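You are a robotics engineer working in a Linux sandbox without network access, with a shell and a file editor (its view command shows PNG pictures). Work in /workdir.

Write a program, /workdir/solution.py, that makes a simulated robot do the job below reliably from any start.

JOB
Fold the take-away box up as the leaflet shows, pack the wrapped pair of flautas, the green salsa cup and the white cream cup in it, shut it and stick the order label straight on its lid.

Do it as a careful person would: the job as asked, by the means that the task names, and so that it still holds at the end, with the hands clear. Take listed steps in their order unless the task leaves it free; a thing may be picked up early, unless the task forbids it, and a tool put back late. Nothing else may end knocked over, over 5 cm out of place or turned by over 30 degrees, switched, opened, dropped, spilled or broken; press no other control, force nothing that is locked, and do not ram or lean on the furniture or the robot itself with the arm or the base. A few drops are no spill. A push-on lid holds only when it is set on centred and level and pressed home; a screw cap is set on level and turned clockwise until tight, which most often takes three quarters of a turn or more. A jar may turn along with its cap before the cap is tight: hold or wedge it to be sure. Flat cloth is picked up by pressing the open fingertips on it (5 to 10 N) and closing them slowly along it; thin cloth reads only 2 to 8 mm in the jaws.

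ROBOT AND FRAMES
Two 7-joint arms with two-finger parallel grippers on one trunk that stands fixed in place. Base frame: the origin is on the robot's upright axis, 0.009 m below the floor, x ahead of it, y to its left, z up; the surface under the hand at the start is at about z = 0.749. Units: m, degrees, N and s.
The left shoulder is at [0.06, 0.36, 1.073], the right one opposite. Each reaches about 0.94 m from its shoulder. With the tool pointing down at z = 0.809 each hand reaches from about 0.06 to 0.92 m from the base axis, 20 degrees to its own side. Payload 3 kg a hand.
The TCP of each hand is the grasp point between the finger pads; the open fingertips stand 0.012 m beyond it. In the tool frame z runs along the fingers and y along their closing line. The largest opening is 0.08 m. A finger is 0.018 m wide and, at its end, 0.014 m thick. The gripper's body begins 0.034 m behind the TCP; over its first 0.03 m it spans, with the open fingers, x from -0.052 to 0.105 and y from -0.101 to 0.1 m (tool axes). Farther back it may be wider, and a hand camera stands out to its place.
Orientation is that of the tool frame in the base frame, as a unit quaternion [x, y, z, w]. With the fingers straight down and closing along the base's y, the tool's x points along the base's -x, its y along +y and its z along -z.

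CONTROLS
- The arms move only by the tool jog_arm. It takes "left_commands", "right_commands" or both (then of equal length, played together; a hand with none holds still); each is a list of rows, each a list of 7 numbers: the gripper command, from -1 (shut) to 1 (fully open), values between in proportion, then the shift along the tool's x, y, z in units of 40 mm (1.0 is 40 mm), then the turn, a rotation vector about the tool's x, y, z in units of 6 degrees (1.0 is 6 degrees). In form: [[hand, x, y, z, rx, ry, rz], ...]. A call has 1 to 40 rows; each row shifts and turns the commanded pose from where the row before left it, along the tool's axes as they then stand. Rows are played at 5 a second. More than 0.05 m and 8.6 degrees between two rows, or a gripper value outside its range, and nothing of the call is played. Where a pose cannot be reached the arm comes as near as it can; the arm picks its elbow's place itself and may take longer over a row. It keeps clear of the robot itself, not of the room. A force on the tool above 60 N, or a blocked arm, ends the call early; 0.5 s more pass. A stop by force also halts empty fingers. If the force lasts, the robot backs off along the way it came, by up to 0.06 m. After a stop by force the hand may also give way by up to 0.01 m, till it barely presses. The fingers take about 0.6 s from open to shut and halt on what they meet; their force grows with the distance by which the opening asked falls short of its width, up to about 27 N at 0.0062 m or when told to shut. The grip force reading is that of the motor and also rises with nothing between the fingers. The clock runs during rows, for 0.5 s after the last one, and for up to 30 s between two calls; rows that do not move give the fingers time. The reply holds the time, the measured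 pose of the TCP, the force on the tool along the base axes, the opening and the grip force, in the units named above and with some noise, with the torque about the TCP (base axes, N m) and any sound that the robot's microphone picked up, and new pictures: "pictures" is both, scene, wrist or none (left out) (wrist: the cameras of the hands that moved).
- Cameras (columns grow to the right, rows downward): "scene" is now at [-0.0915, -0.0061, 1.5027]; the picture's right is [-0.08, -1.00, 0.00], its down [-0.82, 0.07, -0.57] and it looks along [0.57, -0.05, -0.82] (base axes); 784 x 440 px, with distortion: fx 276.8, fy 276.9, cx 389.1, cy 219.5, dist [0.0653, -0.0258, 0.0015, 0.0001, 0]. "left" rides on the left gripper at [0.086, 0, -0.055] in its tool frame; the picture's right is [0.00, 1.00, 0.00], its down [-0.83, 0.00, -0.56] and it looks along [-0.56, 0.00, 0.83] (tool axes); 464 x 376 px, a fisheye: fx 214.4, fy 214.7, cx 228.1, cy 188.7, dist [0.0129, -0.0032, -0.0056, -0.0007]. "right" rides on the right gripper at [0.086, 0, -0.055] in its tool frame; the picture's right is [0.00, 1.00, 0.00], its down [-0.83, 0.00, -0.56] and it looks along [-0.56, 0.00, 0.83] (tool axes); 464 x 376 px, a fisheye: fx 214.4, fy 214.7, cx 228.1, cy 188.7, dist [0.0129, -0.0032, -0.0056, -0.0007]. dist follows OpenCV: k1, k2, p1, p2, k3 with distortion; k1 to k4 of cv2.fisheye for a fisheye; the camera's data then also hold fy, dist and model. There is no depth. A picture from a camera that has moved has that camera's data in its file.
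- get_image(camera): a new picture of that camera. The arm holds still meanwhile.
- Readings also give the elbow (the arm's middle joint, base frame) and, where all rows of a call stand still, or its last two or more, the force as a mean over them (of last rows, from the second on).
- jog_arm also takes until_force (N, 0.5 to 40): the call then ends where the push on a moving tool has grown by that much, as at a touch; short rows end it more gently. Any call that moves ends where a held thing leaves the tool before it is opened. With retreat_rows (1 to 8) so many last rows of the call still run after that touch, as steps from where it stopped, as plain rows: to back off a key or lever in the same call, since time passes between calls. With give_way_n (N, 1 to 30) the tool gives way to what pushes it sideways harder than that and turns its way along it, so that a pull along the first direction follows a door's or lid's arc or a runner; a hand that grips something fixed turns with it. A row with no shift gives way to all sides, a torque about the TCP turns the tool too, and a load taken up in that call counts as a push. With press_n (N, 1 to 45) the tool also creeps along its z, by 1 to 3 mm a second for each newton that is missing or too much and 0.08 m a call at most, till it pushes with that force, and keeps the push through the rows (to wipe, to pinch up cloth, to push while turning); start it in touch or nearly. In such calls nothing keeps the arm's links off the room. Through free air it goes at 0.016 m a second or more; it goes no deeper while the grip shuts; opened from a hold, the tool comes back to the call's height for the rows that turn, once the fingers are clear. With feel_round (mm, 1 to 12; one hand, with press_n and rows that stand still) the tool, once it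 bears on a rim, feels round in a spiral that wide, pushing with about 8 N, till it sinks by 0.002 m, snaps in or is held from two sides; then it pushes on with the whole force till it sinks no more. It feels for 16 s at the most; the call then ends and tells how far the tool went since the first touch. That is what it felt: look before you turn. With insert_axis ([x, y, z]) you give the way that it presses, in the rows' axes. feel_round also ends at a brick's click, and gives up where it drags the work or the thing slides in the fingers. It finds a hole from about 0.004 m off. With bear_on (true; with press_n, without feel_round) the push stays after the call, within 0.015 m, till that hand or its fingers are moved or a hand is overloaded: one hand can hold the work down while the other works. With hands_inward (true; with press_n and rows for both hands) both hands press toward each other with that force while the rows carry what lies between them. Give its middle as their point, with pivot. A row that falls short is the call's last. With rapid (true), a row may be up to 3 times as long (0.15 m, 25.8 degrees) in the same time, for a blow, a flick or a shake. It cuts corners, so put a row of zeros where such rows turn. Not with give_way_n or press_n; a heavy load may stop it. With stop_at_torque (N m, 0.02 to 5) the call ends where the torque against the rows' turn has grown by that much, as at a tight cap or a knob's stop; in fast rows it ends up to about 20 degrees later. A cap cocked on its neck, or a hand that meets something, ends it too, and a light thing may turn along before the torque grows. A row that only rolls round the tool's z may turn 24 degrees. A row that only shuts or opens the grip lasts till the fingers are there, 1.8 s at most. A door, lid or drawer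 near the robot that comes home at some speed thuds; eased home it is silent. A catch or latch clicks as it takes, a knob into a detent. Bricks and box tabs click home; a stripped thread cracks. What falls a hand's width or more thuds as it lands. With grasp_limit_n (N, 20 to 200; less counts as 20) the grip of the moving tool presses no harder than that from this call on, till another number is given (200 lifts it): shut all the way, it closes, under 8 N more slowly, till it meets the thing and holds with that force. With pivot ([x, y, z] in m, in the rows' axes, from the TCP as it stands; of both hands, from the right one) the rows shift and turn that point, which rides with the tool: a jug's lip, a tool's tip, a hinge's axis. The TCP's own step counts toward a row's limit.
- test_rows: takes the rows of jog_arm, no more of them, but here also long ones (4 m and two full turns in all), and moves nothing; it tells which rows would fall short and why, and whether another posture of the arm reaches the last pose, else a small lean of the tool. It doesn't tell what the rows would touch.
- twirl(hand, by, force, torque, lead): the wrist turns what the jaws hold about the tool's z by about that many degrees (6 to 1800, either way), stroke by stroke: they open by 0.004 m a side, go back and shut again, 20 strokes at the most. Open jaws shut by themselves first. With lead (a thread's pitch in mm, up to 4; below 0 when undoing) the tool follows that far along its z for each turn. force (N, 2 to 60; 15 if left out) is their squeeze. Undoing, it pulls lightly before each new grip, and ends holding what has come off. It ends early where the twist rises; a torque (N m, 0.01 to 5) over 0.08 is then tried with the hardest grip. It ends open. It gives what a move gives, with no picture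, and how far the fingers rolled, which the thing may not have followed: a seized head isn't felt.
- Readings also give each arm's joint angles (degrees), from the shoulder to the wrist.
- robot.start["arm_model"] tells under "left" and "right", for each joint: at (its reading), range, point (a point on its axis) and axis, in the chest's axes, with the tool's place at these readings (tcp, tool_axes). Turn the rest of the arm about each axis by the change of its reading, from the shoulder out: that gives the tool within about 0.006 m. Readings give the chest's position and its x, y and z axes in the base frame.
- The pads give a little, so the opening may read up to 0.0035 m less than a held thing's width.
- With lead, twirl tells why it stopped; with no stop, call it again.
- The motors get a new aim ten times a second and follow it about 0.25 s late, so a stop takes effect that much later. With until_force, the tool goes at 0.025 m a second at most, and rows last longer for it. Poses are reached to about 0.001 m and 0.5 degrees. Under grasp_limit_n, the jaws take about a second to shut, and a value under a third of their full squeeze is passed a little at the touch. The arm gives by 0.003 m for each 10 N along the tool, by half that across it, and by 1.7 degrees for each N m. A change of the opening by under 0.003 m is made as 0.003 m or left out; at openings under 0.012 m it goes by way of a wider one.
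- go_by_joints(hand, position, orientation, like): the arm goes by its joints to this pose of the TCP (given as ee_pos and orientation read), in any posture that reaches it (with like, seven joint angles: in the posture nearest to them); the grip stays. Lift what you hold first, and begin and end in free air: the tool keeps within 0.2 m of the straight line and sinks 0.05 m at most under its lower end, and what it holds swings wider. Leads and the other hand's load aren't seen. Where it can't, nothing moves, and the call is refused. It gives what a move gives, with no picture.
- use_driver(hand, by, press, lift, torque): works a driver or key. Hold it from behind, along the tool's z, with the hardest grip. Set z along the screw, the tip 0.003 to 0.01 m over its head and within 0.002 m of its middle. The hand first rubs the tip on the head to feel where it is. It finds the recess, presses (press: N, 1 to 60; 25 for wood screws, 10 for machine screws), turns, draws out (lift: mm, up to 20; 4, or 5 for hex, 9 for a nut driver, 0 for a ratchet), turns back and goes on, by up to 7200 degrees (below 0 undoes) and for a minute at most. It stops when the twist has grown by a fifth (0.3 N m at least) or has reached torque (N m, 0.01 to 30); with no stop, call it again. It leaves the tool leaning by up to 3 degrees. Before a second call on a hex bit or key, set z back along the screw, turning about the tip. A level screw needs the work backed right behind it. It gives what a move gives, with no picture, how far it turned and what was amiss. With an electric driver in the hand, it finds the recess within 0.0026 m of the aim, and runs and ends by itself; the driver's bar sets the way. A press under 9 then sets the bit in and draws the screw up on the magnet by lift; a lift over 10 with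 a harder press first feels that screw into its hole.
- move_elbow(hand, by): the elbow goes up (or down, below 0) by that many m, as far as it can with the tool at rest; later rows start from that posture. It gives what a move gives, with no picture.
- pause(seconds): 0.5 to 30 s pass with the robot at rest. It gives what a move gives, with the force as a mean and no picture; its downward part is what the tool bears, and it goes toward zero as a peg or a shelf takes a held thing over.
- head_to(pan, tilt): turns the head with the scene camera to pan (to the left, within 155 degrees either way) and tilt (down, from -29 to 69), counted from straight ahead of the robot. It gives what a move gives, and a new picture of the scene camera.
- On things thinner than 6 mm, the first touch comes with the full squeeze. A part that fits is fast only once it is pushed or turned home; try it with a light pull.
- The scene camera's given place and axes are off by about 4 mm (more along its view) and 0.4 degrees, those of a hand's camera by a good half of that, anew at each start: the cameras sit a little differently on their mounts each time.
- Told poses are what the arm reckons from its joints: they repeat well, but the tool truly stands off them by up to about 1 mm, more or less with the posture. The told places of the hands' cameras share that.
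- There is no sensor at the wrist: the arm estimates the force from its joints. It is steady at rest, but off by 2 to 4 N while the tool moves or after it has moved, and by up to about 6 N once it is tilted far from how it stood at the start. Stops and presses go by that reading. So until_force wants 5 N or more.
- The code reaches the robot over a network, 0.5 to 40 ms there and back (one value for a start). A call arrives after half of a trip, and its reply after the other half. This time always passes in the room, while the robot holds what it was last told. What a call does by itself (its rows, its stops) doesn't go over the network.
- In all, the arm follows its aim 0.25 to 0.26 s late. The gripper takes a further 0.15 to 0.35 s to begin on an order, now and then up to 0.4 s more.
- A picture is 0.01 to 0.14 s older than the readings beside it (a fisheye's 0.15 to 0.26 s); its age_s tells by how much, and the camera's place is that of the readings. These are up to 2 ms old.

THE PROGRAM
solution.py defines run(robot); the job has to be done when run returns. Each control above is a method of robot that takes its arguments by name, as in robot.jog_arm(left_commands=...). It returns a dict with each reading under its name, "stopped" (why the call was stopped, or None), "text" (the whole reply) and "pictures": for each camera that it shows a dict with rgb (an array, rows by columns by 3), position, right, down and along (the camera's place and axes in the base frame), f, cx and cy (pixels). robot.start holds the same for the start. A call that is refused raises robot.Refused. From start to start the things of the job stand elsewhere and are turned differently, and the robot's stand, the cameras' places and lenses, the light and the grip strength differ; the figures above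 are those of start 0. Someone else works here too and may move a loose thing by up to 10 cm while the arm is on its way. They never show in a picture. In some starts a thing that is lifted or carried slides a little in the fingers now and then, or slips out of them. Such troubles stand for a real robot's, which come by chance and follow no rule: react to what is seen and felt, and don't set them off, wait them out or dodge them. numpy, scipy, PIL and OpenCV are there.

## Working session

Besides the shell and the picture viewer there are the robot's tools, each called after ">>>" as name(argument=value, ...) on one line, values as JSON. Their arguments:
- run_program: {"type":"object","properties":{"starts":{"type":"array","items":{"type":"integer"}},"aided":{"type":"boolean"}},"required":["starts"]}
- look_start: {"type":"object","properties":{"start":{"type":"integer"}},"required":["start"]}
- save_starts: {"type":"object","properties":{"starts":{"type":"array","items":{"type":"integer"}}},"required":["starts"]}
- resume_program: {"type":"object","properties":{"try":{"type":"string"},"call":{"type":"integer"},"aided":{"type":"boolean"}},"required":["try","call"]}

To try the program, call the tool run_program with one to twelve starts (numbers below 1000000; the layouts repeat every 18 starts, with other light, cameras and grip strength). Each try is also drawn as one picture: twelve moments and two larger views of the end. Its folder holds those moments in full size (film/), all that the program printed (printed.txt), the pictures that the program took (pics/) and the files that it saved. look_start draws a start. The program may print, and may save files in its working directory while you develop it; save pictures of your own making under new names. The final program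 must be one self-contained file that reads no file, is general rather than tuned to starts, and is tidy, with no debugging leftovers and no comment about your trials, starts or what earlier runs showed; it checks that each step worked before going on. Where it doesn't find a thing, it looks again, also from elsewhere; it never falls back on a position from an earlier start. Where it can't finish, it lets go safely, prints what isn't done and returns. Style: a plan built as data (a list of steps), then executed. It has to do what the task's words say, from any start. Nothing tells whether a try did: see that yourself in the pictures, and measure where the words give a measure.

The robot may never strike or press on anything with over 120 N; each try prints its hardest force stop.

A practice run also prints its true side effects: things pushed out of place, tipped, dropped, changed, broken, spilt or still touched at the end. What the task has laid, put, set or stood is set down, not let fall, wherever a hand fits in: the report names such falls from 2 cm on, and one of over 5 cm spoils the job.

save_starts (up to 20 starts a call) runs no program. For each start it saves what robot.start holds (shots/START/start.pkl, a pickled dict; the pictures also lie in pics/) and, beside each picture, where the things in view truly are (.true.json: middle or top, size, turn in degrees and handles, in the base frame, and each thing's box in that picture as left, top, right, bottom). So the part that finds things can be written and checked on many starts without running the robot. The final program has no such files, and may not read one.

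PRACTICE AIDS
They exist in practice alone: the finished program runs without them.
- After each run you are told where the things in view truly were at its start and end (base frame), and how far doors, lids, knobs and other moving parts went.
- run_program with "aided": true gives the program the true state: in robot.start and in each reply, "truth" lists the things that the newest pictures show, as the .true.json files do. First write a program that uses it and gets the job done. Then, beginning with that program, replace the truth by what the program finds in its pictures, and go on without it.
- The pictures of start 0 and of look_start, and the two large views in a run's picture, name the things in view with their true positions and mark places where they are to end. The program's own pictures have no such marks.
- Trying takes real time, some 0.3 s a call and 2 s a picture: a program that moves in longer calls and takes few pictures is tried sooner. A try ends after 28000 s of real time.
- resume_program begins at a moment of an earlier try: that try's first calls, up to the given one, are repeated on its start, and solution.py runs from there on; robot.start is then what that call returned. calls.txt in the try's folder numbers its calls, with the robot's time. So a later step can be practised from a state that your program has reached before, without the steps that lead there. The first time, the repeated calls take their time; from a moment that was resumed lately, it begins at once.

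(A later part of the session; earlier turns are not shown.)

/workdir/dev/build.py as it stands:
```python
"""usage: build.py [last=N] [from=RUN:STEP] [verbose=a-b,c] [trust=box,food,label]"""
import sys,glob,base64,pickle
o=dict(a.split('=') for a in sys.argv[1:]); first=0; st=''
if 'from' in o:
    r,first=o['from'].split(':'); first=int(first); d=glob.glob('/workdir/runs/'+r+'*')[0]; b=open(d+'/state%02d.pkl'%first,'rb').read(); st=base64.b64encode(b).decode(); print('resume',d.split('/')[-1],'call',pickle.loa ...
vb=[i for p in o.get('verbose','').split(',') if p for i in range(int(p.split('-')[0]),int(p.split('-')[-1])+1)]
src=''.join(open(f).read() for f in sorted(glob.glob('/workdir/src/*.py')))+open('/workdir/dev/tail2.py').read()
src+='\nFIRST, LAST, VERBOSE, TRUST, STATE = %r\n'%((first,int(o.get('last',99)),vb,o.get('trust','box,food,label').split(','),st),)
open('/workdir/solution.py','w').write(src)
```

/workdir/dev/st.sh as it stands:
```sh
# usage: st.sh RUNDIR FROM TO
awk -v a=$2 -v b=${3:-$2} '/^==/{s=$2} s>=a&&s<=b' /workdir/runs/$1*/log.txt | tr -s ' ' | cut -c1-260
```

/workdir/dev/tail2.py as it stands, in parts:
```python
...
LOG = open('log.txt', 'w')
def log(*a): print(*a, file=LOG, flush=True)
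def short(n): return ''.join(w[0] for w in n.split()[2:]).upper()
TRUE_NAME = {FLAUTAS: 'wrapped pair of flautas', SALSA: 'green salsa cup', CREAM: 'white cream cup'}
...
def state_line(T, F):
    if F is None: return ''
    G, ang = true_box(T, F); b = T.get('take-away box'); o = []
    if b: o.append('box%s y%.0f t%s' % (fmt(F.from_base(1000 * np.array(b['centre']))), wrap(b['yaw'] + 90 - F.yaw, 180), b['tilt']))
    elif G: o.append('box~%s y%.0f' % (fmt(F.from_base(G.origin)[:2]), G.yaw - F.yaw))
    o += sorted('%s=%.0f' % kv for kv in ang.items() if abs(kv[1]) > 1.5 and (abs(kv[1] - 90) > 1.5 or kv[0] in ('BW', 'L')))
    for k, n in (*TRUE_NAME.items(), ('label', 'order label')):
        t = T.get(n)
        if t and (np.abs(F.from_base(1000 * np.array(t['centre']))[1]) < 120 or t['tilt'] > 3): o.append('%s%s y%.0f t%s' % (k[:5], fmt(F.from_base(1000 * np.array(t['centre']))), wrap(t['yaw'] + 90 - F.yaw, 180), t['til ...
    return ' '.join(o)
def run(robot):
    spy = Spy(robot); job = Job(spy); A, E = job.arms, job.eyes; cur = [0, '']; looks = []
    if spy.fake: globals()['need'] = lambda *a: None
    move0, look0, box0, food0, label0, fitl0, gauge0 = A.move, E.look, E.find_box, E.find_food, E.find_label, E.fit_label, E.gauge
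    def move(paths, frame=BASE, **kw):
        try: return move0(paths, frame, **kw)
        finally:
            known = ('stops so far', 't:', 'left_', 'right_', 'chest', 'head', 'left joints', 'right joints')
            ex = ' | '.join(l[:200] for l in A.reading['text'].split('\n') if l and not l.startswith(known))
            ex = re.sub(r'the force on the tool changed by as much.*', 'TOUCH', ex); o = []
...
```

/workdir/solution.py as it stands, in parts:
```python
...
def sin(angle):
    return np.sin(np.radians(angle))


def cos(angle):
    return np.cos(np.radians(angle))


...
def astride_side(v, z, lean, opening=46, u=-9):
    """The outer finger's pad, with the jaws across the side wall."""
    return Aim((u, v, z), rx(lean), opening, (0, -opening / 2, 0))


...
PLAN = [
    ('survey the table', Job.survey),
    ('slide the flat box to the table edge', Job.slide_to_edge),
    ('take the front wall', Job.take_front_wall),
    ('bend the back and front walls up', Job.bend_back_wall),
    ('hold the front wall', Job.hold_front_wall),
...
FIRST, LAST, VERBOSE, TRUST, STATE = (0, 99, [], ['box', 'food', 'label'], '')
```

>>> run_program(starts=[14,2,0,13], aided=true)

```text
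start 14: the program ran to its end; ended at 558 s after 350 calls; force stops 0; side effects: none; picture: runs/070_start14/film.png
truly, at the start (base frame, m): take-away box middle [0.506, -0.002, 0.741], turned -96.0 degrees; wrapped pair of flautas middle [0.502, 0.328, 0.76], turned -78.0 degrees; take-away box inside top [0.509, -0.003, 0.743], turned -96.0 degrees; green salsa cup middle [0.4, 0.346, 0.76], turned -78.0 degrees; white cream cup middle [0.415, 0.272, 0.76], turned -78.0 degrees; order label middle [0.583, -0.401, 0.815], turned -75.0 degrees; take-away box right wall top middle [0.487, -0.166, 0.741], turned to 0.0 degrees (shut 90.0, open 0.0); take-away box right outer wall middle [0.491, -0.131, 0.741], turned to 0.0 degrees (shut 90.0, open 0.0); take-away box right inner wall middle [0.483, -0.2, 0.741], turned to 0.0 degrees (shut 90.0, open 0.0); take-away box left inner wall middle [0.528, 0.196, 0.741], turned to 0.0 degrees (shut 90.0, open 0.0); pink prep board middle [0.447, 0.317, 0.743], turned -78.0 degrees; take-away box right back ear middle [0.583, -0.134, 0.741], turned to 0.0 degrees (shut 90.0, open 0.0); take-away box left wall top middle [0.524, 0.162, 0.741], turned to 0.0 degrees (shut 90.0, open 0.0); take-away box left outer wall middle [0.52, 0.127, 0.741], turned to 0.0 degrees (shut 90.0, open 0.0); take-away box right front ear middle [0.401, -0.113, 0.741], turned to -0.0 degrees (shut 90.0, open 0.0); take-away box left front ear middle [0.428, 0.13, 0.741], turned to -0.0 degrees (shut 90.0, open 0.0)
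truly, at the end (base frame, m): order label middle [0.451, -0.066, 0.805], turned -84.0 degrees; take-away box lid middle [0.453, -0.022, 0.803], turned to 90.7 degrees (shut 90.0, open 0.0); take-away box left wall top middle [0.452, 0.073, 0.804], turned to 88.2 degrees (shut 90.0, open 0.0); take-away box left lid wing middle [0.453, 0.065, 0.78], turned to 89.0 degrees (shut 90.0, open 0.0); take-away box left inner wall middle [0.452, 0.069, 0.773], turned to 91.1 degrees (shut 90.0, open 0.0); take-away box left outer wall middle [0.452, 0.076, 0.773], turned to 89.6 degrees (shut 90.0, open 0.0); take-away box tuck flap middle [0.394, -0.022, 0.774], turned to 88.8 degrees (shut 90.0, open 0.0); take-away box front wall middle [0.39, -0.022, 0.772], turned to 89.4 degrees (shut 90.0, open 0.0); take-away box back wall middle [0.513, -0.022, 0.773], turned to 90.4 degrees (shut 90.0, open 0.0); take-away box right wall top middle [0.452, -0.118, 0.804], turned to 86.3 degrees (shut 90.0, open 0.0); take-away box right lid wing middle [0.453, -0.11, 0.78], turned to 89.0 degrees (shut 90.0, open 0.0); take-away box right outer wall middle [0.452, -0.121, 0.773], turned to 89.6 degrees (shut 90.0, open 0.0); take-away box right inner wall middle [0.452, -0.114, 0.774], turned to 93.0 degrees (shut 90.0, open 0.0); label feeder middle [0.608, -0.395, 0.777], turned -75.0 degrees; pink prep board middle [0.447, 0.317, 0.743], turned -78.0 degrees
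truly, parts that move: take-away box right wall top turns from 90 (shut) to 0 (open) degrees: 0 at the start, 0 to 98.8 on the way, 86.3 at the end; take-away box right outer wall turns from 90 (shut) to 0 (open) degrees: 0 at the start, 0 to 91 on the way, 89.6 at the end; take-away box right inner wall turns from 90 (shut) to 0 (open) degrees: 0 at the start, 0 to 102.5 on the way, 93 at the end; take-away box left inner wall turns from 90 (shut) to 0 (open) degrees: 0 at the start, 0 to 110.4 on the way, 91.1 at the end; take-away box right back ear turns from 90 (shut) to 0 (open) degrees: 0 at the start, 0 to 131.5 on the way, 89.5 at the end; take-away box left wall top turns from 90 (shut) to 0 (open) degrees: 0 at the start, 0 to 99.2 on the way, 88.2 at the end; take-away box left outer wall turns from 90 (shut) to 0 (open) degrees: 0 at the start, -1 to 90.4 on the way, 89.6 at the end; take-away box right front ear turns from 90 (shut) to 0 (open) degrees: -0 at the start, -0 to 142 on the way, 89.5 at the end

start 2: the program ran to its end; ended at 155 s after 93 calls; force stops 0; side effects: order box front is still touched; picture: runs/070_start2/film.png
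truly, at the start (base frame, m): take-away box middle [0.484, -0.249, 0.751], turned -120.0 degrees; wrapped pair of flautas middle [0.453, 0.158, 0.77], turned 64.0 degrees; take-away box inside top [0.487, -0.251, 0.753], turned -120.0 degrees; green salsa cup middle [0.526, 0.074, 0.769], turned 64.0 degrees; white cream cup middle [0.563, 0.151, 0.769], turned 64.0 degrees; order label middle [0.526, -0.589, 0.825], turned -68.0 degrees; take-away box right wall top middle [0.4, -0.391, 0.751], turned to 0.0 degrees (shut 90.0, open 0.0); take-away box right back ear middle [0.501, -0.401, 0.751], turned to 0.0 degrees (shut 90.0, open 0.0); take-away box right outer wall middle [0.418, -0.361, 0.751], turned to 0.0 degrees (shut 90.0, open 0.0); take-away box right inner wall middle [0.383, -0.42, 0.751], turned to 0.0 degrees (shut 90.0, open 0.0); take-away box right lid wing middle [0.588, -0.438, 0.751], turned to 0.0 degrees (shut 90.0, open 0.0); label feeder middle [0.55, -0.579, 0.787], turned -68.0 degrees; take-away box right front ear middle [0.343, -0.308, 0.751], turned to -0.0 degrees (shut 90.0, open 0.0); take-away box back wall middle [0.564, -0.296, 0.751], turned to -0.0 degrees (shut 90.0, open 0.0); take-away box lid middle [0.643, -0.342, 0.751], turned to 0.0 degrees (shut 90.0, open 0.0); take-away box front wall middle [0.404, -0.202, 0.751], turned to 0.0 degrees (shut 90.0, open 0.0)
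truly, at the end (base frame, m): take-away box middle [0.451, -0.203, 0.751], turned -90.0 degrees; wrapped pair of flautas middle [0.453, 0.158, 0.77], turned 64.0 degrees; take-away box inside top [0.455, -0.203, 0.753], turned -90.0 degrees; green salsa cup middle [0.527, 0.075, 0.769], turned 64.0 degrees; white cream cup middle [0.564, 0.152, 0.769], turned 64.0 degrees; order label middle [0.526, -0.589, 0.825], turned -68.0 degrees; take-away box right inner wall middle [0.451, -0.294, 0.786], turned to 109.4 degrees (shut 90.0, open 0.0); take-away box right outer wall middle [0.451, -0.301, 0.783], turned to 89.9 degrees (shut 90.0, open 0.0); take-away box right front ear middle [0.416, -0.298, 0.782], turned to 89.6 degrees (shut 90.0, open 0.0); take-away box right wall top middle [0.451, -0.298, 0.816], turned to 69.4 degrees (shut 90.0, open 0.0); take-away box right back ear middle [0.488, -0.298, 0.785], turned to 89.6 degrees (shut 90.0, open 0.0); take-away box left front ear middle [0.39, -0.08, 0.782], turned to 0.0 degrees (shut 90.0, open 0.0); take-away box front wall middle [0.389, -0.203, 0.783], turned to 89.5 degrees (shut 90.0, open 0.0); take-away box left outer wall middle [0.452, -0.073, 0.752], turned to 0.4 degrees (shut 90.0, open 0.0); take-away box left wall top middle [0.452, -0.038, 0.752], turned to 1.2 degrees (shut 90.0, open 0.0); take-away box back wall middle [0.516, -0.203, 0.783], turned to 83.2 degrees (shut 90.0, open 0.0)
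truly, parts that move: take-away box right wall top turns from 90 (shut) to 0 (open) degrees: 0 at the start, 0 to 99.3 on the way, 69.4 at the end; take-away box right back ear turns from 90 (shut) to 0 (open) degrees: 0 at the start, 0 to 133.5 on the way, 89.6 at the end; take-away box right outer wall turns from 90 (shut) to 0 (open) degrees: 0 at the start, 0 to 90.6 on the way, 89.9 at the end; take-away box right inner wall turns from 90 (shut) to 0 (open) degrees: 0 at the start, 0 to 109.6 on the way, 109.4 at the end; take-away box right lid wing turns from 90 (shut) to 0 (open) degrees: 0 at the start, -0.1 to 0.1 on the way, -0.1 at the end; take-away box right front ear turns from 90 (shut) to 0 (open) degrees: -0 at the start, -0 to 136.3 on the way, 89.6 at the end; take-away box back wall turns from 90 (shut) to 0 (open) degrees: -0 at the start, -0 to 135.2 on the way, 83.2 at the end; take-away box lid turns from 90 (shut) to 0 (open) degrees: 0 at the start, 0 to 0.4 on the way, 0.4 at the end

start 0: the program ran to its end; ended at 79 s after 53 calls; force stops 0; side effects: order box front is still touched; picture: runs/070_start0/film.png
truly, at the start (base frame, m): take-away box middle [0.387, -0.082, 0.75], turned -80.0 degrees; wrapped pair of flautas middle [0.486, 0.282, 0.77], turned -81.0 degrees; take-away box inside top [0.391, -0.081, 0.752], turned -80.0 degrees; green salsa cup middle [0.379, 0.308, 0.769], turned -81.0 degrees; white cream cup middle [0.393, 0.223, 0.769], turned -81.0 degrees; order label middle [0.407, -0.47, 0.824], turned -85.0 degrees; pink prep board middle [0.428, 0.272, 0.753], turned -81.0 degrees; take-away box right back ear middle [0.498, -0.187, 0.75], turned to 0.0 degrees (shut 90.0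, open 0.0); take-away box right outer wall middle [0.409, -0.21, 0.75], turned to 0.0 degrees (shut 90.0, open 0.0); take-away box right wall top middle [0.415, -0.244, 0.75], turned to 0.0 degrees (shut 90.0, open 0.0); take-away box right lid wing middle [0.588, -0.159, 0.75], turned to 0.0 degrees (shut 90.0, open 0.0); take-away box back wall middle [0.478, -0.066, 0.75], turned to -0.0 degrees (shut 90.0, open 0.0); take-away box right inner wall middle [0.42, -0.278, 0.75], turned to 0.0 degrees (shut 90.0, open 0.0); striped tortilla cloth middle [0.624, 0.428, 0.767], its own corners [[0.728, 0.387, 0.753], [0.68, 0.469, 0.755], [0.574, 0.402, 0.756], [0.661, 0.422, 0.771]], 19% lying open; take-away box lid middle [0.568, -0.051, 0.75], turned to -0.0 degrees (shut 90.0, open 0.0); take-away box right front ear middle [0.317, -0.218, 0.75], turned to -0.0 degrees (shut 90.0, open 0.0)
truly, at the end (base frame, m): take-away box middle [0.432, -0.061, 0.751], turned -87.0 degrees; wrapped pair of flautas middle [0.486, 0.282, 0.77], turned -81.0 degrees; take-away box inside top [0.436, -0.061, 0.752], turned -87.0 degrees; green salsa cup middle [0.379, 0.308, 0.769], turned -81.0 degrees; white cream cup middle [0.393, 0.223, 0.769], turned -81.0 degrees; order label middle [0.407, -0.47, 0.824], turned -85.0 degrees; take-away box left front ear middle [0.355, 0.057, 0.781], turned to -0.5 degrees (shut 90.0, open 0.0); take-away box front wall middle [0.362, -0.065, 0.782], turned to 74.5 degrees (shut 90.0, open 0.0); take-away box left outer wall middle [0.424, 0.068, 0.751], turned to 0.4 degrees (shut 90.0, open 0.0); take-away box left wall top middle [0.422, 0.103, 0.751], turned to 0.9 degrees (shut 90.0, open 0.0); take-away box left inner wall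 middle [0.42, 0.137, 0.752], turned to 0.2 degrees (shut 90.0, open 0.0); take-away box left back ear middle [0.501, 0.065, 0.776], turned to -0.0 degrees (shut 90.0, open 0.0); take-away box back wall middle [0.509, -0.057, 0.778], turned to 61.5 degrees (shut 90.0, open 0.0); take-away box right front ear middle [0.37, -0.187, 0.781], turned to 0.0 degrees (shut 90.0, open 0.0); take-away box right inner wall middle [0.443, -0.26, 0.751], turned to -0.0 degrees (shut 90.0, open 0.0); take-away box right wall top middle [0.441, -0.226, 0.751], turned to -0.0 degrees (shut 90.0, open 0.0)
truly, parts that move: take-away box right back ear turns from 90 (shut) to 0 (open) degrees: 0 at the start, 0 to 0 on the way, 0 at the end; take-away box right outer wall turns from 90 (shut) to 0 (open) degrees: 0 at the start, 0 to 1.1 on the way, 0.8 at the end; take-away box right wall top turns from 90 (shut) to 0 (open) degrees: 0 at the start, 0 to 0 on the way, -0 at the end; take-away box right lid wing turns from 90 (shut) to 0 (open) degrees: 0 at the start, 0 to 0.1 on the way, 0.1 at the end; take-away box back wall turns from 90 (shut) to 0 (open) degrees: -0 at the start, -0 to 61.5 on the way, 61.5 at the end; take-away box right inner wall turns from 90 (shut) to 0 (open) degrees: 0 at the start, 0 to 0 on the way, -0 at the end; take-away box lid turns from 90 (shut) to 0 (open) degrees: -0 at the start, -0 to 0.4 on the way, 0.4 at the end; take-away box right front ear turns from 90 (shut) to 0 (open) degrees: -0 at the start, -0 to -0 on the way, 0 at the end

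start 13: the program ran to its end; ended at 247 s after 144 calls; force stops 0; side effects: order box left side is still touched; order box left inner is still touched; picture: runs/070_start13/film.png
truly, at the start (base frame, m): take-away box middle [0.533, 0.114, 0.746], turned -134.0 degrees; wrapped pair of flautas middle [0.5, 0.517, 0.765], turned -22.0 degrees; take-away box inside top [0.536, 0.111, 0.748], turned -134.0 degrees; green salsa cup middle [0.428, 0.447, 0.765], turned -22.0 degrees; white cream cup middle [0.502, 0.417, 0.765], turned -22.0 degrees; order label middle [0.533, -0.37, 0.82], turned -63.0 degrees; take-away box right back ear middle [0.515, -0.038, 0.746], turned to 0.0 degrees (shut 90.0, open 0.0); take-away box right outer wall middle [0.443, 0.02, 0.746], turned to 0.0 degrees (shut 90.0, open 0.0); take-away box back wall middle [0.6, 0.05, 0.746], turned to -0.0 degrees (shut 90.0, open 0.0); take-away box right wall top middle [0.419, -0.006, 0.746], turned to 0.0 degrees (shut 90.0, open 0.0); take-away box right lid wing middle [0.591, -0.094, 0.746], turned to 0.0 degrees (shut 90.0, open 0.0); pink prep board middle [0.48, 0.468, 0.749], turned -22.0 degrees; take-away box right inner wall middle [0.396, -0.03, 0.746], turned to 0.0 degrees (shut 90.0, open 0.0); take-away box lid middle [0.666, -0.013, 0.746], turned to 0.0 degrees (shut 90.0, open 0.0); take-away box right front ear middle [0.382, 0.088, 0.746], turned to -0.0 degrees (shut 90.0, open 0.0); take-away box front wall middle [0.466, 0.178, 0.746], turned to 0.0 degrees (shut 90.0, open 0.0)
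truly, at the end (base frame, m): take-away box middle [0.456, -0.015, 0.748], turned -90.0 degrees; wrapped pair of flautas middle [0.5, 0.517, 0.765], turned -22.0 degrees; take-away box inside top [0.46, -0.015, 0.749], turned -90.0 degrees; green salsa cup middle [0.428, 0.447, 0.765], turned -22.0 degrees; white cream cup middle [0.502, 0.417, 0.765], turned -22.0 degrees; order label middle [0.533, -0.37, 0.82], turned -63.0 degrees; take-away box left inner wall middle [0.456, 0.068, 0.785], turned to 90.7 degrees (shut 90.0, open 0.0); take-away box left outer wall middle [0.456, 0.084, 0.78], turned to 88.6 degrees (shut 90.0, open 0.0); take-away box left front ear middle [0.421, 0.08, 0.78], turned to 89.4 degrees (shut 90.0, open 0.0); take-away box left wall top middle [0.456, 0.081, 0.813], turned to 71.2 degrees (shut 90.0, open 0.0); take-away box front wall middle [0.393, -0.015, 0.779], turned to 87.4 degrees (shut 90.0, open 0.0); take-away box back wall middle [0.519, -0.015, 0.779], turned to 87.7 degrees (shut 90.0, open 0.0); take-away box left lid wing middle [0.524, 0.095, 0.872], turned to -1.4 degrees (shut 90.0, open 0.0); take-away box right lid wing middle [0.524, -0.126, 0.87], turned to 0.1 degrees (shut 90.0, open 0.0); take-away box lid middle [0.523, -0.016, 0.87], turned to -0.5 degrees (shut 90.0, open 0.0); take-away box right wall top middle [0.456, -0.11, 0.81], turned to 81.4 degrees (shut 90.0, open 0.0)
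truly, parts that move: take-away box right back ear turns from 90 (shut) to 0 (open) degrees: 0 at the start, 0 to 129.3 on the way, 89.5 at the end; take-away box right outer wall turns from 90 (shut) to 0 (open) degrees: 0 at the start, 0 to 91 on the way, 89.6 at the end; take-away box back wall turns from 90 (shut) to 0 (open) degrees: -0 at the start, -0 to 89 on the way, 87.7 at the end; take-away box right wall top turns from 90 (shut) to 0 (open) degrees: 0 at the start, 0 to 97.7 on the way, 81.4 at the end; take-away box right lid wing turns from 90 (shut) to 0 (open) degrees: 0 at the start, 0 to 0.1 on the way, 0.1 at the end; take-away box right inner wall turns from 90 (shut) to 0 (open) degrees: 0 at the start, 0 to 110.1 on the way, 97.8 at the end; take-away box lid turns from 90 (shut) to 0 (open) degrees: 0 at the start, -1.2 to 0.4 on the way, -0.5 at the end; take-away box right front ear turns from 90 (shut) to 0 (open) degrees: -0 at the start, -0 to 138.5 on the way, 89.5 at the end
```

```bash
cd /workdir; dev/st.sh 070_start14 13 34
```

```text
== 13 lock the left side @118
 t201 L[-9 100 25] w28.6 
 t203 L[-9 100 25] w18.0 g27 
 t204 L[-9 100 25] d[-0 0 2] w11.4 g18 
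 t206 L[-9 100 12] d[0 0 15] w11.2 g18 F[-10 8 38] 
 t209 L[-9 104 25] w23.8 
 t210 L[-9 100 25] w15.2 g8 
 t213 L[-9 100 25] w9.2 g14 
 t215 L[-9 100 12] d[1 -1 10] w10.6 g10 F[-4 4 25] 
 t216 L[-9 104 25] w23.5 
 t218 L[-9 100 25] w15.6 
 t220 L[-9 100 25] w9.9 g5 
 t222 L[-9 100 12] d[1 -2 8] w9.9 g4 F[-2 5 20] heard: click, click 
 t223 L[-9 104 25] w24.0 
== 14 let go @132
 t224 L[-9 92 25] w26.8 
 t226 L[-12 92 85] w26.8 
 t227 L[-20 205 170] w79.9 
== 15 hold the left wall @135
 look 11 left right box[3 -2 1] y0 t0 LIW=95 LWT=84 RIW=93 RWT=86
 box [455 -62 0] moved 5 err [1.3 0.6 0.3] L -0/nan
 t231 L[-40 95 92] w27.9 
 t232 L[-40 95 32] w27.9 
 t235 L[-40 95 32] w9.5 g55 
== 16 make room @141
 t237 L[-40 95 32] w9.5 g55 
== 17 fold the right wing @142
 t240 R[88 -160 106] w0.0 
 t241 R[86 -127 106] w0.0 
 t248 R[26 -57 106] w0.0 
 t249 R[15 -150 115] w0.0 
 t253 R[-20 -205 170] w79.6 
 look 12 right box[-1 -1 1] y0 t0 BW=90 LIW=96 LWT=85 RLW=83
 box [449 -4 0] moved 2 err [ 0.1 -0.5 0.3] L 0/-1 RLW 83/83
== 18 let go @149
 t256 L[-39 97 32] w26.4 
 t257 L[-42 97 92] w26.4 
 t258 L[-20 205 170] w79.4 
== 19 hold the right wall @152
 look 13 left right box[-0 1 1] y-0 t0 LIW=95 LWT=84 RIW=93 RLW=83 RWT=86
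 box [450 -3 0] moved 1 err [0.5 0.4 0.1] L 0/nan
 t261 R[-40 -95 92] w27.5 
 t263 R[-40 -95 32] w27.5 
 t264 R[-40 -95 32] w9.5 g55 
== 20 make room @158
 t266 R[-40 -95 32] w9.5 g55 
== 21 fold the left wing @159
 t269 L[88 160 106] w0.0 
 t270 L[86 127 106] w0.0 
 t277 L[26 57 106] w0.0 
 t278 L[15 150 115] w0.0 
 t282 L[-20 205 170] w79.6 
 look 14 left box[-1 -1 1] y0 t0 BW=90 LLW=82 RIW=94 RLW=83 RWT=87
 box [451 -61 -0] moved 1 err [ 1.5 1.2 -0.4] L 1/-1 LLW 83/82
== 22 make room @166
 t284 R[-39 -94 32] w9.5 g55 
== 23 fold the tuck flap @167
 t289 L[70 10 271] w49.7 
 t291 L[68 0 222] w49.7 
 t293 L[68 0 222] w3.1 
 t294 L[68 0 222] w2.9 
 t301 L[164 0 74] w2.9 
 t303 L[158 0 161] w2.9 
 t305 L[158 0 161] w29.7 
 t306 L[147 10 209] w29.7 
 t308 L[70 150 215] w79.6 
 look 15 left box[0 0 1] y0 t0 BW=91 LLW=81 LWT=84 RIW=94 RLW=83 RWT=87
 box [450 -20 -1] moved 1 err [-0.1 0.5 -0.7] L -57/nan TF 72/nan
== 24 let go @178
 t310 R[-38 -95 32] w26.4 
 t312 R[-41 -95 92] w26.4 
 t313 R[-20 -205 170] w79.9 
== 25 pack the flautas @181
 t316 L[457 317 930] w79.6 
 look 16 left box[0 -0 1] y1 t0 BW=91 L=-59 RIW=93 RLW=83 RWT=86
 flautas [502 328 -78] err [0. 0. 0.]
 salsa cup [402 347 0] err [2. 1. 0.]
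 cream cup [417 274 0] err [2. 2. 0.]
 t320 L[0 0 110] w69.7 
 look 17 left box[0 -0 1] y1 t0 BW=91 LLW=81 RIW=93 RLW=83 RWT=86
 flautas [503 328 -78] err [1. 0. 0.]
 t322 L[0 0 40] w69.7 
 look 18 left box[0 -0 1] y1 t0 BW=91 RIW=93 RLW=83 RWT=86
 flautas [503 327 -78] err [ 1. -1. 0.]
 t325 L[0 0 8] w69.7 
 t328 L[0 0 8] w47.7 g16 
 t330 L[0 0 105] w47.7 g17 
 t333 L[-20 0 120] w47.7 g17 
 t335 L[0 0 38] w47.7 g16 
 t337 L[0 0 26] w47.7 g16 
 t338 L[0 0 26] w57.9 
 t340 L[-40 0 90] w79.9 
 look 19 left box[0 -0 1] y1 t0 BW=91 LIW=95 LWT=84 RIW=93 RWT=86 flaut[0 1 16] y-0 t0
 flautas [451 -18 -91] err [0.9 1.5 0. ]
 t344 L[-90 1 30] w79.9 
 t346 L[-46 1 20] w79.9 
 t348 L[-56 1 100] w79.9 
 look 20 left box[1 -0 1] y1 t0 BW=91 LIW=95 LWT=84 RIW=93 RWT=86 flaut[33 1 16] y1 t0
 flautas [483 -17 -91] err [ 0. 2. -1.]
 t351 L[-56 200 150] w79.9 
== 26 pack the salsa cup @206
 t354 L[410 346 930] w79.9 
 look 21 left box[1 -0 1] y1 t0 BW=91 L=-59 RIW=93 RLW=83 RWT=86 flaut[33 1 16] y1 t0
 salsa cup [401 347 0] err [1. 1. 0.]
 cream cup [417 272 0] err [2. 0. 0.]
 t357 L[0 0 110] w79.9 
 look 22 left box[1 -0 1] y1 t0 BW=91 L=-59 RIW=93 RLW=83 RWT=86 flaut[33 1 16] y1 t0
 salsa cup [402 345 0] err [ 2. -1. 0.]
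 t359 L[0 0 40] w79.9 
 look 23 left box[1 -0 1] y1 t0 BW=91 L=-59 RIW=93 RLW=83 RWT=86 flaut[33 1 16] y1 t0
 salsa cup [402 346 0] err [2. 0. 0.]
 t362 L[0 0 15] w79.9 
 t365 L[0 0 15] w53.5 g16 
 t366 L[0 0 105] w53.5 g16 
 t370 L[-24 -30 105] w53.5 g16 
 t372 L[-24 -30 32] w53.5 g17 
 t373 L[-24 -30 22] w53.5 g16 
 t375 L[-24 -30 22] w61.6 
 t376 L[-24 -30 40] w61.6 
 t378 L[-24 26 40] w35.0 
 t380 L[-24 -5 22] w12.5 
 t381 L[-24 10 50] w12.5 
 t383 L[-24 0 115] w79.9 
 look 24 left box[1 -0 1] y1 t0 BW=91 LIW=95 LWT=84 RIW=93 RWT=86 flaut[33 1 16] y1 t0 salsa[-22 -54 15] y63 t0
 salsa cup None 
 t386 L[-30 200 150] w79.9 
== 27 pack the cream cup @230
 t387 L[425 272 930] w79.9 
 look 25 left box[1 -0 1] y1 t0 BW=91 LLW=81 LWT=84 RIW=93 RLW=83 RWT=86 flaut[33 1 16] y1 t0 salsa[-22 -54 15] y63 t0
 cream cup [416 272 0] err [1. 0. 0.]
 t389 L[0 0 110] w79.9 
 look 26 left box[1 -0 1] y1 t0 BW=91 LWT=84 RIW=93 RLW=83 RWT=86 flaut[33 1 16] y1 t0 salsa[-22 -54 15] y63 t0
 cream cup [417 272 0] err [2. 0. 0.]
 t391 L[0 0 40] w79.9 
 look 27 left box[1 -0 1] y1 t0 BW=91 LWT=84 RIW=93 RLW=83 RWT=86 flaut[33 1 16] y1 t0 salsa[-22 -54 15] y63 t0
 cream cup [417 273 0] err [2. 1. 0.]
 t394 L[0 0 15] w79.9 
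 t398 L[0 0 15] w53.7 g16 
 t399 L[0 0 105] w53.7 g16 
 t402 L[-24 30 105] w53.7 g17 
 t404 L[-24 30 32] w53.7 g17 
 t405 L[-24 30 22] w53.7 g16 
 t406 L[-24 30 22] w60.7 
 t407 L[-24 30 40] w60.7 
 t409 L[-24 0 115] w79.6 
 look 28 left box[1 -0 1] y1 t0 BW=91 LIW=95 LWT=84 RIW=93 RWT=86 flaut[33 1 16] y1 t0 salsa[-22 -54 15] y63 t0 cream[-23 29 15] y42 t0
 cream cup [430 12 0] err [3.3 1.7 0. ]
 t412 L[-30 200 150] w79.6 
== 28 hold the right wall @251
 look 29 left right box[1 -0 1] y1 t0 BW=91 LIW=95 LLW=81 LWT=84 RLW=83 RWT=86 flaut[33 1 16] y1 t0 salsa[-22 -54 15] y63 t0 cream[-23 29 15] y42 t0
 box [452 -19 0] moved 3 err [0.6 0.7 0.1] L -57/nan
 t415 R[-40 -95 92] w28.2 
 t416 R[-40 -95 32] w28.2 
 t418 R[-40 -95 32] w9.5 g55 
== 29 make room @257
 t419 R[-40 -95 32] w9.5 g56 
== 30 raise the lid @258
 t421 L[186 20 212] w61.6 
 t423 L[186 20 92] w61.6 
 t427 L[63 20 170] w61.6 
 t430 L[147 20 214] w61.6 
 t433 L[70 150 215] w79.6 
 look 30 left box[-1 1 1] y0 t0 BW=91 LLW=81 RIW=94 RLW=83 RWT=87 TF=69 flaut[32 2 16] y0 t0 salsa[-25 -53 16] y62 t0 cream[-25 31 16] y41 t0
 box [449 -19 -1] moved 2 err [-0.3 -0.5 -0.6] L -25/nan TF 66/69
== 31 shut the lid @265
 t435 L[89 10 256] w61.8 
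 t438 L[44 10 175] d[-0 -1 2] w61.8 
 t440 L[68 10 160] w41.8 g2 
 t443 L[68 10 150] w27.9 
 t445 L[68 10 150] w45.8 
 t447 R[-38 -96 32] w26.4 
 t448 R[-41 -96 92] w26.4 
 t449 R[-20 -205 170] w79.9 
 t453 L[22 10 82] w75.7 
 t456 L[12 10 65] d[3 0 4] w79.2 F[-0 2 9] 
 t458 L[12 10 105] w79.9 
 t459 L[70 150 215] w79.9 
 look 31 left right box[-2 0 1] y1 t0 BW=91 LWT=88 RIW=93 RWT=86 flaut[31 2 16] y-0 t0 salsa[-25 -53 15] y63 t0 cream[-26 31 15] y42 t0
 box [447 -19 -1] moved 2 err [ 0.4 0.3 -0.6] L 90/nan
== 32 take the label @280
 t462 R[593 -401 924] w79.9 
 look 32 right box[-0 -0 1] y1 t0 BW=91 L=91 LWT=88 flaut[33 1 16] y-0 t0 salsa[-24 -54 15] y63 t0 cream[-25 30 15] y42 t0
 label [583 -401 16] err [0. 0. 1.]
 label [585 -402 15] err [ 1.8 -0.5 -0.2]
 t466 R[-53 -56 0] w39.8 
 t467 R[-48 -26 0] w39.8 
 t470 R[-48 -26 0] d[1 2 7] w0.0 F[-3 -1 14] 
 t473 R[4 -26 112] w0.0 
== 33 lay the label @287
 t478 R[-44 -60 185] d[-1 1 -2] w0.0 L[0 40 190] w79.9 
 t479 R[-44 -60 118] w0.0 
 look 33 left box[-0 -0 1] y1 t0 BW=91 L=91 LWT=88 RIW=93 RWT=86 flaut[33 1 16] y-0 t0 salsa[-24 -54 15] y63 t0 cream[-25 30 15] y42 t0 label[2 -37 104] y-1 t20
 t482 R[-44 -60 110] w0.0 
 t484 L[42 -12 95] w55.9 
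 t485 L[42 -12 70] w34.8 
 t487 L[42 -12 63] d[-1 -1 4] w13.4 g5 F[-4 -0 13] 
 t489 R[-44 -60 110] d[3 -0 -1] w24.0 
 t491 R[-44 -95 110] w24.0 
 t494 R[-20 -205 170] w79.6 
 t495 L[42 -12 70] w0.0 
 t497 L[0 40 150] w80.1 
 look 34 left right box[3 -0 1] y1 t0 BW=90 L=88 LWT=88 flaut[35 1 16] y1 t0 salsa[-21 -54 15] y63 t0 cream[-22 30 15] y43 t0 label[1 -43 68] y6 t1
 box [450 -20 -0] moved 3 err [ 0.1 -0.8 -0.1] L 90/88
== 34 press the label @303
 look 35 left box[-0 1 1] y0 t0 BW=90 L=88 LWT=88 flaut[32 2 16] y0 t0 salsa[-24 -52 15] y62 t0 cream[-24 32 15] y42 t0 label[-2 -42 68] y5 t1
 label [448 -66 6] err [ 0.2 -3.7 1.5]
 t502 L[45 -42 90] w38.3 
 t503 L[45 -42 76] w29.0 
 t504 L[45 -42 62] d[1 -1 4] w0.0 F[-2 4 10] 
 t506 L[45 -42 76] w0.0 
 t507 L[26 -42 76] w0.0 
 t508 L[26 -42 62] d[0 -1 4] w0.0 F[-2 4 10] 
 t510 L[26 -42 76] w0.0 
 t510 L[7 -42 76] w0.0 
 t512 L[7 -42 61] d[-0 -1 3] w0.0 F[-2 4 12] 
 t513 L[7 -42 76] w0.0 
 t514 L[-11 -42 76] w0.0 
 t516 L[-11 -42 61] d[-0 -1 3] w0.0 F[-3 2 8] 
 t517 L[-11 -42 76] w0.0 
 t518 L[-30 -42 76] w0.0 
 t520 L[-30 -42 60] d[-0 -1 4] w0.0 F[-2 3 9] 
 t521 L[-30 -42 76] w0.0 
 t522 L[-49 -42 76] w0.0 
 t524 L[-49 -42 60] d[-0 -1 3] w0.0 F[-1 4 10] 
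 t525 L[-49 -42 76] w0.0 
 t526 L[-49 -42 90] w36.1 
 t527 L[-49 -42 76] w36.1 
 t529 L[-49 -42 60] d[0 -1 5] w36.1 F[-2 3 12] 
 t530 L[-49 -42 76] w36.1 
 t531 L[-30 -42 76] w36.1 
 t533 L[-30 -42 60] d[0 -1 4] w36.1 F[-2 4 11] 
 t534 L[-30 -42 76] w36.1 
 t535 L[-11 -42 76] w36.1 
 t536 L[-11 -42 61] d[-0 -1 3] w36.3 F[-3 3 8] 
 t538 L[-11 -42 76] w36.1 
 t539 L[7 -42 76] w36.1 
 t540 L[7 -42 61] d[-0 -1 4] w36.3 F[-2 4 11] 
 t542 L[7 -42 76] w36.1 
 t542 L[26 -42 76] w36.1 
 t544 L[26 -42 62] d[0 -1 4] w36.1 F[-3 3 11] 
 t545 L[26 -42 76] w36.1 
 t546 L[45 -42 76] w36.1 
 t548 L[45 -42 62] d[0 -2 4] w36.3 F[-2 3 10] 
 t549 L[45 -42 76] d[-0 -1 -2] w36.1 
 t551 L[-37 -42 76] w36.1 
 t552 L[-37 -42 60] d[-0 -0 4] w36.1 F[-1 0 9] 
 t554 L[-37 -42 76] w36.1 
 t556 L[0 40 150] d[0 -0 2] w79.9 
 look 36 left right box[2 -2 1] y0 t0 BW=90 L=91 LWT=88 flaut[34 -0 16] y0 t0 salsa[-22 -55 15] y62 t0 cream[-22 29 15] y42 t0 label[1 -46 65] y6 t1
 box [453 -23 0] moved 4 err [ 0.8 -0.9 0.1] L 91/91
END box[-1 1 1] y-0 t0 BW=90 L=91 LWT=88 RIW=93 RWT=86 flaut[31 3 16] y-0 t0 salsa[-25 -52 15] y62 t0 cream[-25 32 15] y42 t0 label[-2 -43 65] y6 t1
```

```bash
cd /workdir && dev/st.sh 070_start0 4 4; dev/st.sh 070_start2 4 4;  dev/st.sh 070_start2 7 8; dev/st.sh 070_start13 4 4; dev/st.sh 070_start13 7 8;  dev/st.sh 070_start13 12 13; dev/st.sh 070_start14 4 4; dev/st.sh 070_start14 7 8;
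```

```text
== 4 hold the front wall @45
 t63 L[-62 73 39] w9.6 g5 
 t66 L[-62 80 42] d[-2 -1 1] w8.3 g4 
 t72 L[-62 80 42] w8.3 g4 
 t78 L[-62 80 42] w8.3 g4 
TROUBLE the left hand does not hold the front wall
 look 7 left right box[15 12 2] y3 t1 BW=62 FW=74
== 4 hold the front wall @45
 t66 L[-62 75 39] w9.0 g4 
 t68 L[-62 80 42] w9.2 g4 
 t70 L[-62 80 42] w3.1 
 t76 L[-62 80 42] w3.1 
 look 7 right box[3 5 1] y0 t0 BW=61 FW=88
 box [454 -203 0] moved 5 err [-0.2 -1.1 0.3] BW 62/61
== 7 square the right side @71
 t119 R[0 -180 130] w79.8 
 t121 R[20 -160 42] w79.8 
 t123 R[-18 -102 50] w80.1 
 t125 R[-18 -93 50] d[-2 -3 0] w79.8 F[-2 -7 -0] 
 t127 R[-18 -93 50] d[-1 -2 0] w46.2 F[-1 -7 -1] 
 t132 R[-9 -93 46] d[-1 -1 2] w47.6 g4 F[0 -6 6] 
== 8 lock the right side @77
 t135 R[-9 -100 25] w27.4 
 t137 R[-9 -100 25] d[1 2 1] w19.9 g14 F[-3 5 1] 
 t139 R[-9 -100 25] d[1 1 2] w11.5 g9 F[-2 5 3] 
 t140 R[-9 -104 25] w24.4 
 t142 R[-9 -100 25] w16.5 
 t144 R[-9 -100 25] w10.4 g5 
 t146 R[-9 -100 12] d[2 1 10] w10.4 g5 F[-6 1 28] 
 t147 R[-9 -104 25] w24.4 
 t149 R[-9 -100 25] w16.5 
 t150 R[-9 -100 25] w10.1 g3 
 t153 R[-9 -100 12] d[2 1 10] w10.1 g4 F[-6 2 28] 
 t154 R[-9 -104 25] w24.1 
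TROUBLE the right tabs did not click in
 look 9 left right box[-0 1 1] y0 t0 BW=83 RIW=109 RWT=69
== 4 hold the front wall @45
 t73 L[-64 75 39] w8.9 g3 
 t75 L[-62 80 42] w9.2 g3 
 t77 L[-62 80 42] w4.1 g6 
 t78 L[-62 80 42] w3.0 
 look 7 right box[3 5 2] y0 t0 BW=61 FW=88
 box [463 55 0] moved 5 err [ 0.2 -1.6 0.3] BW 61/61
== 7 square the right side @71
 t121 R[0 -180 130] w79.9 
 t123 R[20 -160 42] w79.9 
 t126 R[-18 -102 50] w79.9 
 t127 R[-18 -93 50] d[-0 -4 -0] w79.9 F[1 -7 2] 
 t129 R[-18 -93 50] d[0 -3 0] w45.4 F[1 -8 1] 
 t134 R[-9 -93 46] d[-0 -2 3] w47.0 g4 F[0 -8 11] 
== 8 lock the right side @77
 t137 R[-9 -100 25] w29.4 
 t139 R[-9 -100 25] d[0 2 1] w20.0 g15 F[-1 6 2] 
 t141 R[-9 -100 25] d[0 3 2] w17.8 g19 F[-2 9 3] 
 t143 R[-9 -100 28] w11.6 g11 
 t144 R[-9 -104 25] w23.5 
 t146 R[-9 -100 25] w15.4 
 t147 R[-9 -100 25] w10.5 g4 
 t150 R[-9 -100 12] d[1 1 10] w10.8 g4 F[-6 -1 26] 
 t151 R[-9 -104 25] w23.8 
 t152 R[-9 -100 25] w15.9 
 t155 R[-9 -100 25] w9.2 g23 
 t157 R[-9 -100 12] d[1 1 12] w9.5 g24 F[-7 -6 33] 
 t158 R[-9 -104 25] w24.3 heard: click, click 
== 12 stand the left side @120
 t209 L[-9 228 125] w45.6 
 t211 L[-9 160 58] w45.6 
 t214 L[-9 100 37] w45.9 
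 t216 R[-30 -97 27] w36.5 
 t219 R[-20 -205 170] w79.4 
 t220 L[-9 100 38] w45.6 
== 13 lock the left side @126
 t222 L[-9 100 25] d[0 -1 2] w29.4 F[0 -2 5] 
 t224 L[-9 100 25] w21.1 g22 
 t226 L[-9 100 25] d[0 -2 2] w20.3 g21 
 t227 L[-9 100 28] w14.6 g25 
 t229 L[-9 104 25] w24.0 
 t230 L[-9 100 25] w17.5 g5 
 t232 L[-9 100 25] w14.0 g19 
 t234 L[-9 100 28] w10.5 g4 
 t236 L[-9 100 12] d[1 -1 10] w11.1 g5 F[-5 2 24] 
 t238 L[-9 104 25] w24.3 
 t239 L[-9 100 25] w15.9 g4 
 t241 L[-9 100 25] w12.7 g15 
 t243 L[-9 100 28] w10.5 g5 
 t245 L[-9 100 12] d[0 -1 10] w10.8 g6 F[-9 6 28] 
 t246 L[-9 104 25] w24.3 
TROUBLE the left tabs did not click in
 look 11 left right box[1 3 3] y-0 t1 BW=88 FW=87 LWT=71
== 4 hold the front wall @45
 t65 L[-62 74 39] w8.6 g6 
 t67 L[-62 80 42] d[-0 0 2] w8.4 g4 F[3 -1 6] 
 t69 L[-62 80 42] d[-0 0 3] w3.1 F[2 1 9] 
 t70 L[-62 80 42] d[0 0 3] w2.9 F[2 1 10] 
 look 7 right box[1 4 1] y0 t0 BW=62
 box [451 -15 -0] moved 3 err [ 0. -1. -0.4] BW 62/62
== 7 square the right side @71
 t112 R[0 -180 130] w80.1 
 t114 R[20 -160 42] w80.1 
 t117 R[-18 -102 50] w80.1 
 t118 R[-18 -93 50] d[-1 -4 -0] w79.9 F[1 -9 1] 
 t120 R[-18 -93 50] d[-2 -4 -0] w45.8 F[-1 -7 -0] 
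 t126 R[-9 -93 46] d[-1 -2 3] w46.4 g4 F[-3 -9 10] 
== 8 lock the right side @77
 t129 R[-9 -100 25] w29.0 
 t132 R[-9 -100 25] w16.5 
 t134 R[-9 -100 25] w9.7 g3 
 t136 R[-9 -100 12] d[1 1 8] w9.9 g4 F[-6 -3 19] heard: click, click 
 t138 R[-9 -104 25] w23.8 
```

View /workdir/runs/070_start14/film.png

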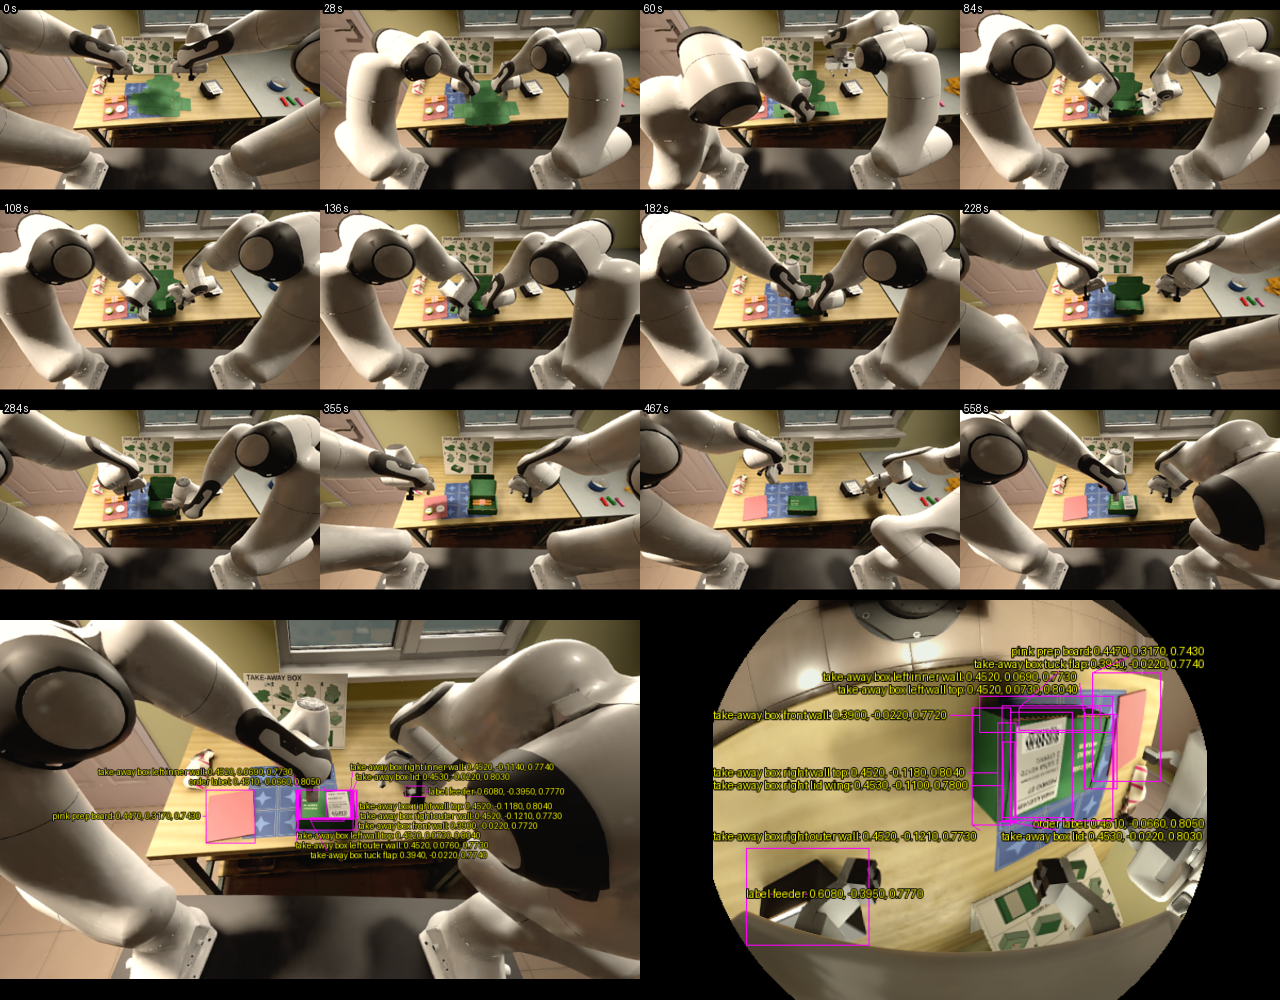

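```bash
cd /workdir
python - <<'P'
p='dev/build.py'; s=open(p).read()
s=s.replace("+open('/workdir/dev/tail2.py').read()","+open('/workdir/dev/tail2.py').read()+(open(o['exp']).read() if 'exp' in o else '')")
open(p,'w').write(s)
p='dev/tail2.py'; s=open(p).read()
s=s.replace("    for k, n in (*TRUE_NAME.items()","""    for h in 'LR':
        if h + 'WT' in ang and h + 'IW' in ang and 'lock' in CUR[1] and (h == 'L') == ('left' in CUR[1]):
            a = np.cumsum([ang.get(h + 'OW', 90), ang[h + 'WT'], ang[h + 'IW']]); o.append('tab[%.1f %.1f]' % (98.3 + cos(a) @ (63, 6.7, 62.5), 1.3 + sin(a) @ (63, 6.7, 62.5)))
    for k, n in (*TRUE_NAME.items()""")
s=s.replace("def log(*a)","CUR = [0, '']\ndef log(*a)").replace("cur = [0, '']; looks","cur = CUR; looks")
open(p,'w').write(s)
P
cat > tmp/x1.py <<'E'

def lock_x(self, side, v):
    hand = self.hand(side)
    def top(lean, opening, z=25): return astride_side(-100 + (65 - z) * sin(lean), z, lean, opening)
    hand(astride_side(v, 36, 3, 42), astride_side(v, 27, 0, 29), speed=25, ease=True, wait=1)
    hand(top(-8, 29, 28), speed=15, wait=1)
    hand(top(-8, 11, 28), speed=15, wait=3)
    for lean in (-6.5, -5, -3.5):
        hand(top(lean, 11, 28), speed=15, wait=1)
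    for z in (25, 22, 19, 16, 12):
        hand(top(-3.5, 11, z), speed=15, wait=2)
    hand(astride_side(-104, 25, 0, 24), speed=30, wait=2)
PLAN[FIRST] = (PLAN[FIRST][0], lock_x, *PLAN[FIRST][2:])
E
python - <<'P'
p='/workdir/dev/build.py'; s=open(p).read()
s=s.replace("+(open(o['exp']).read() if 'exp' in o else '')","").replace("open('/workdir/solution.py','w').write(src)","open('/workdir/solution.py','w').write(src+(open(o['exp']).read() if 'exp' in o else ''))")
open(p,'w').write(s)
P
python dev/build.py from=070_start13:13 last=13 verbose=13 exp=tmp/x1.py
```

```text
resume 070_start13 call 126
```

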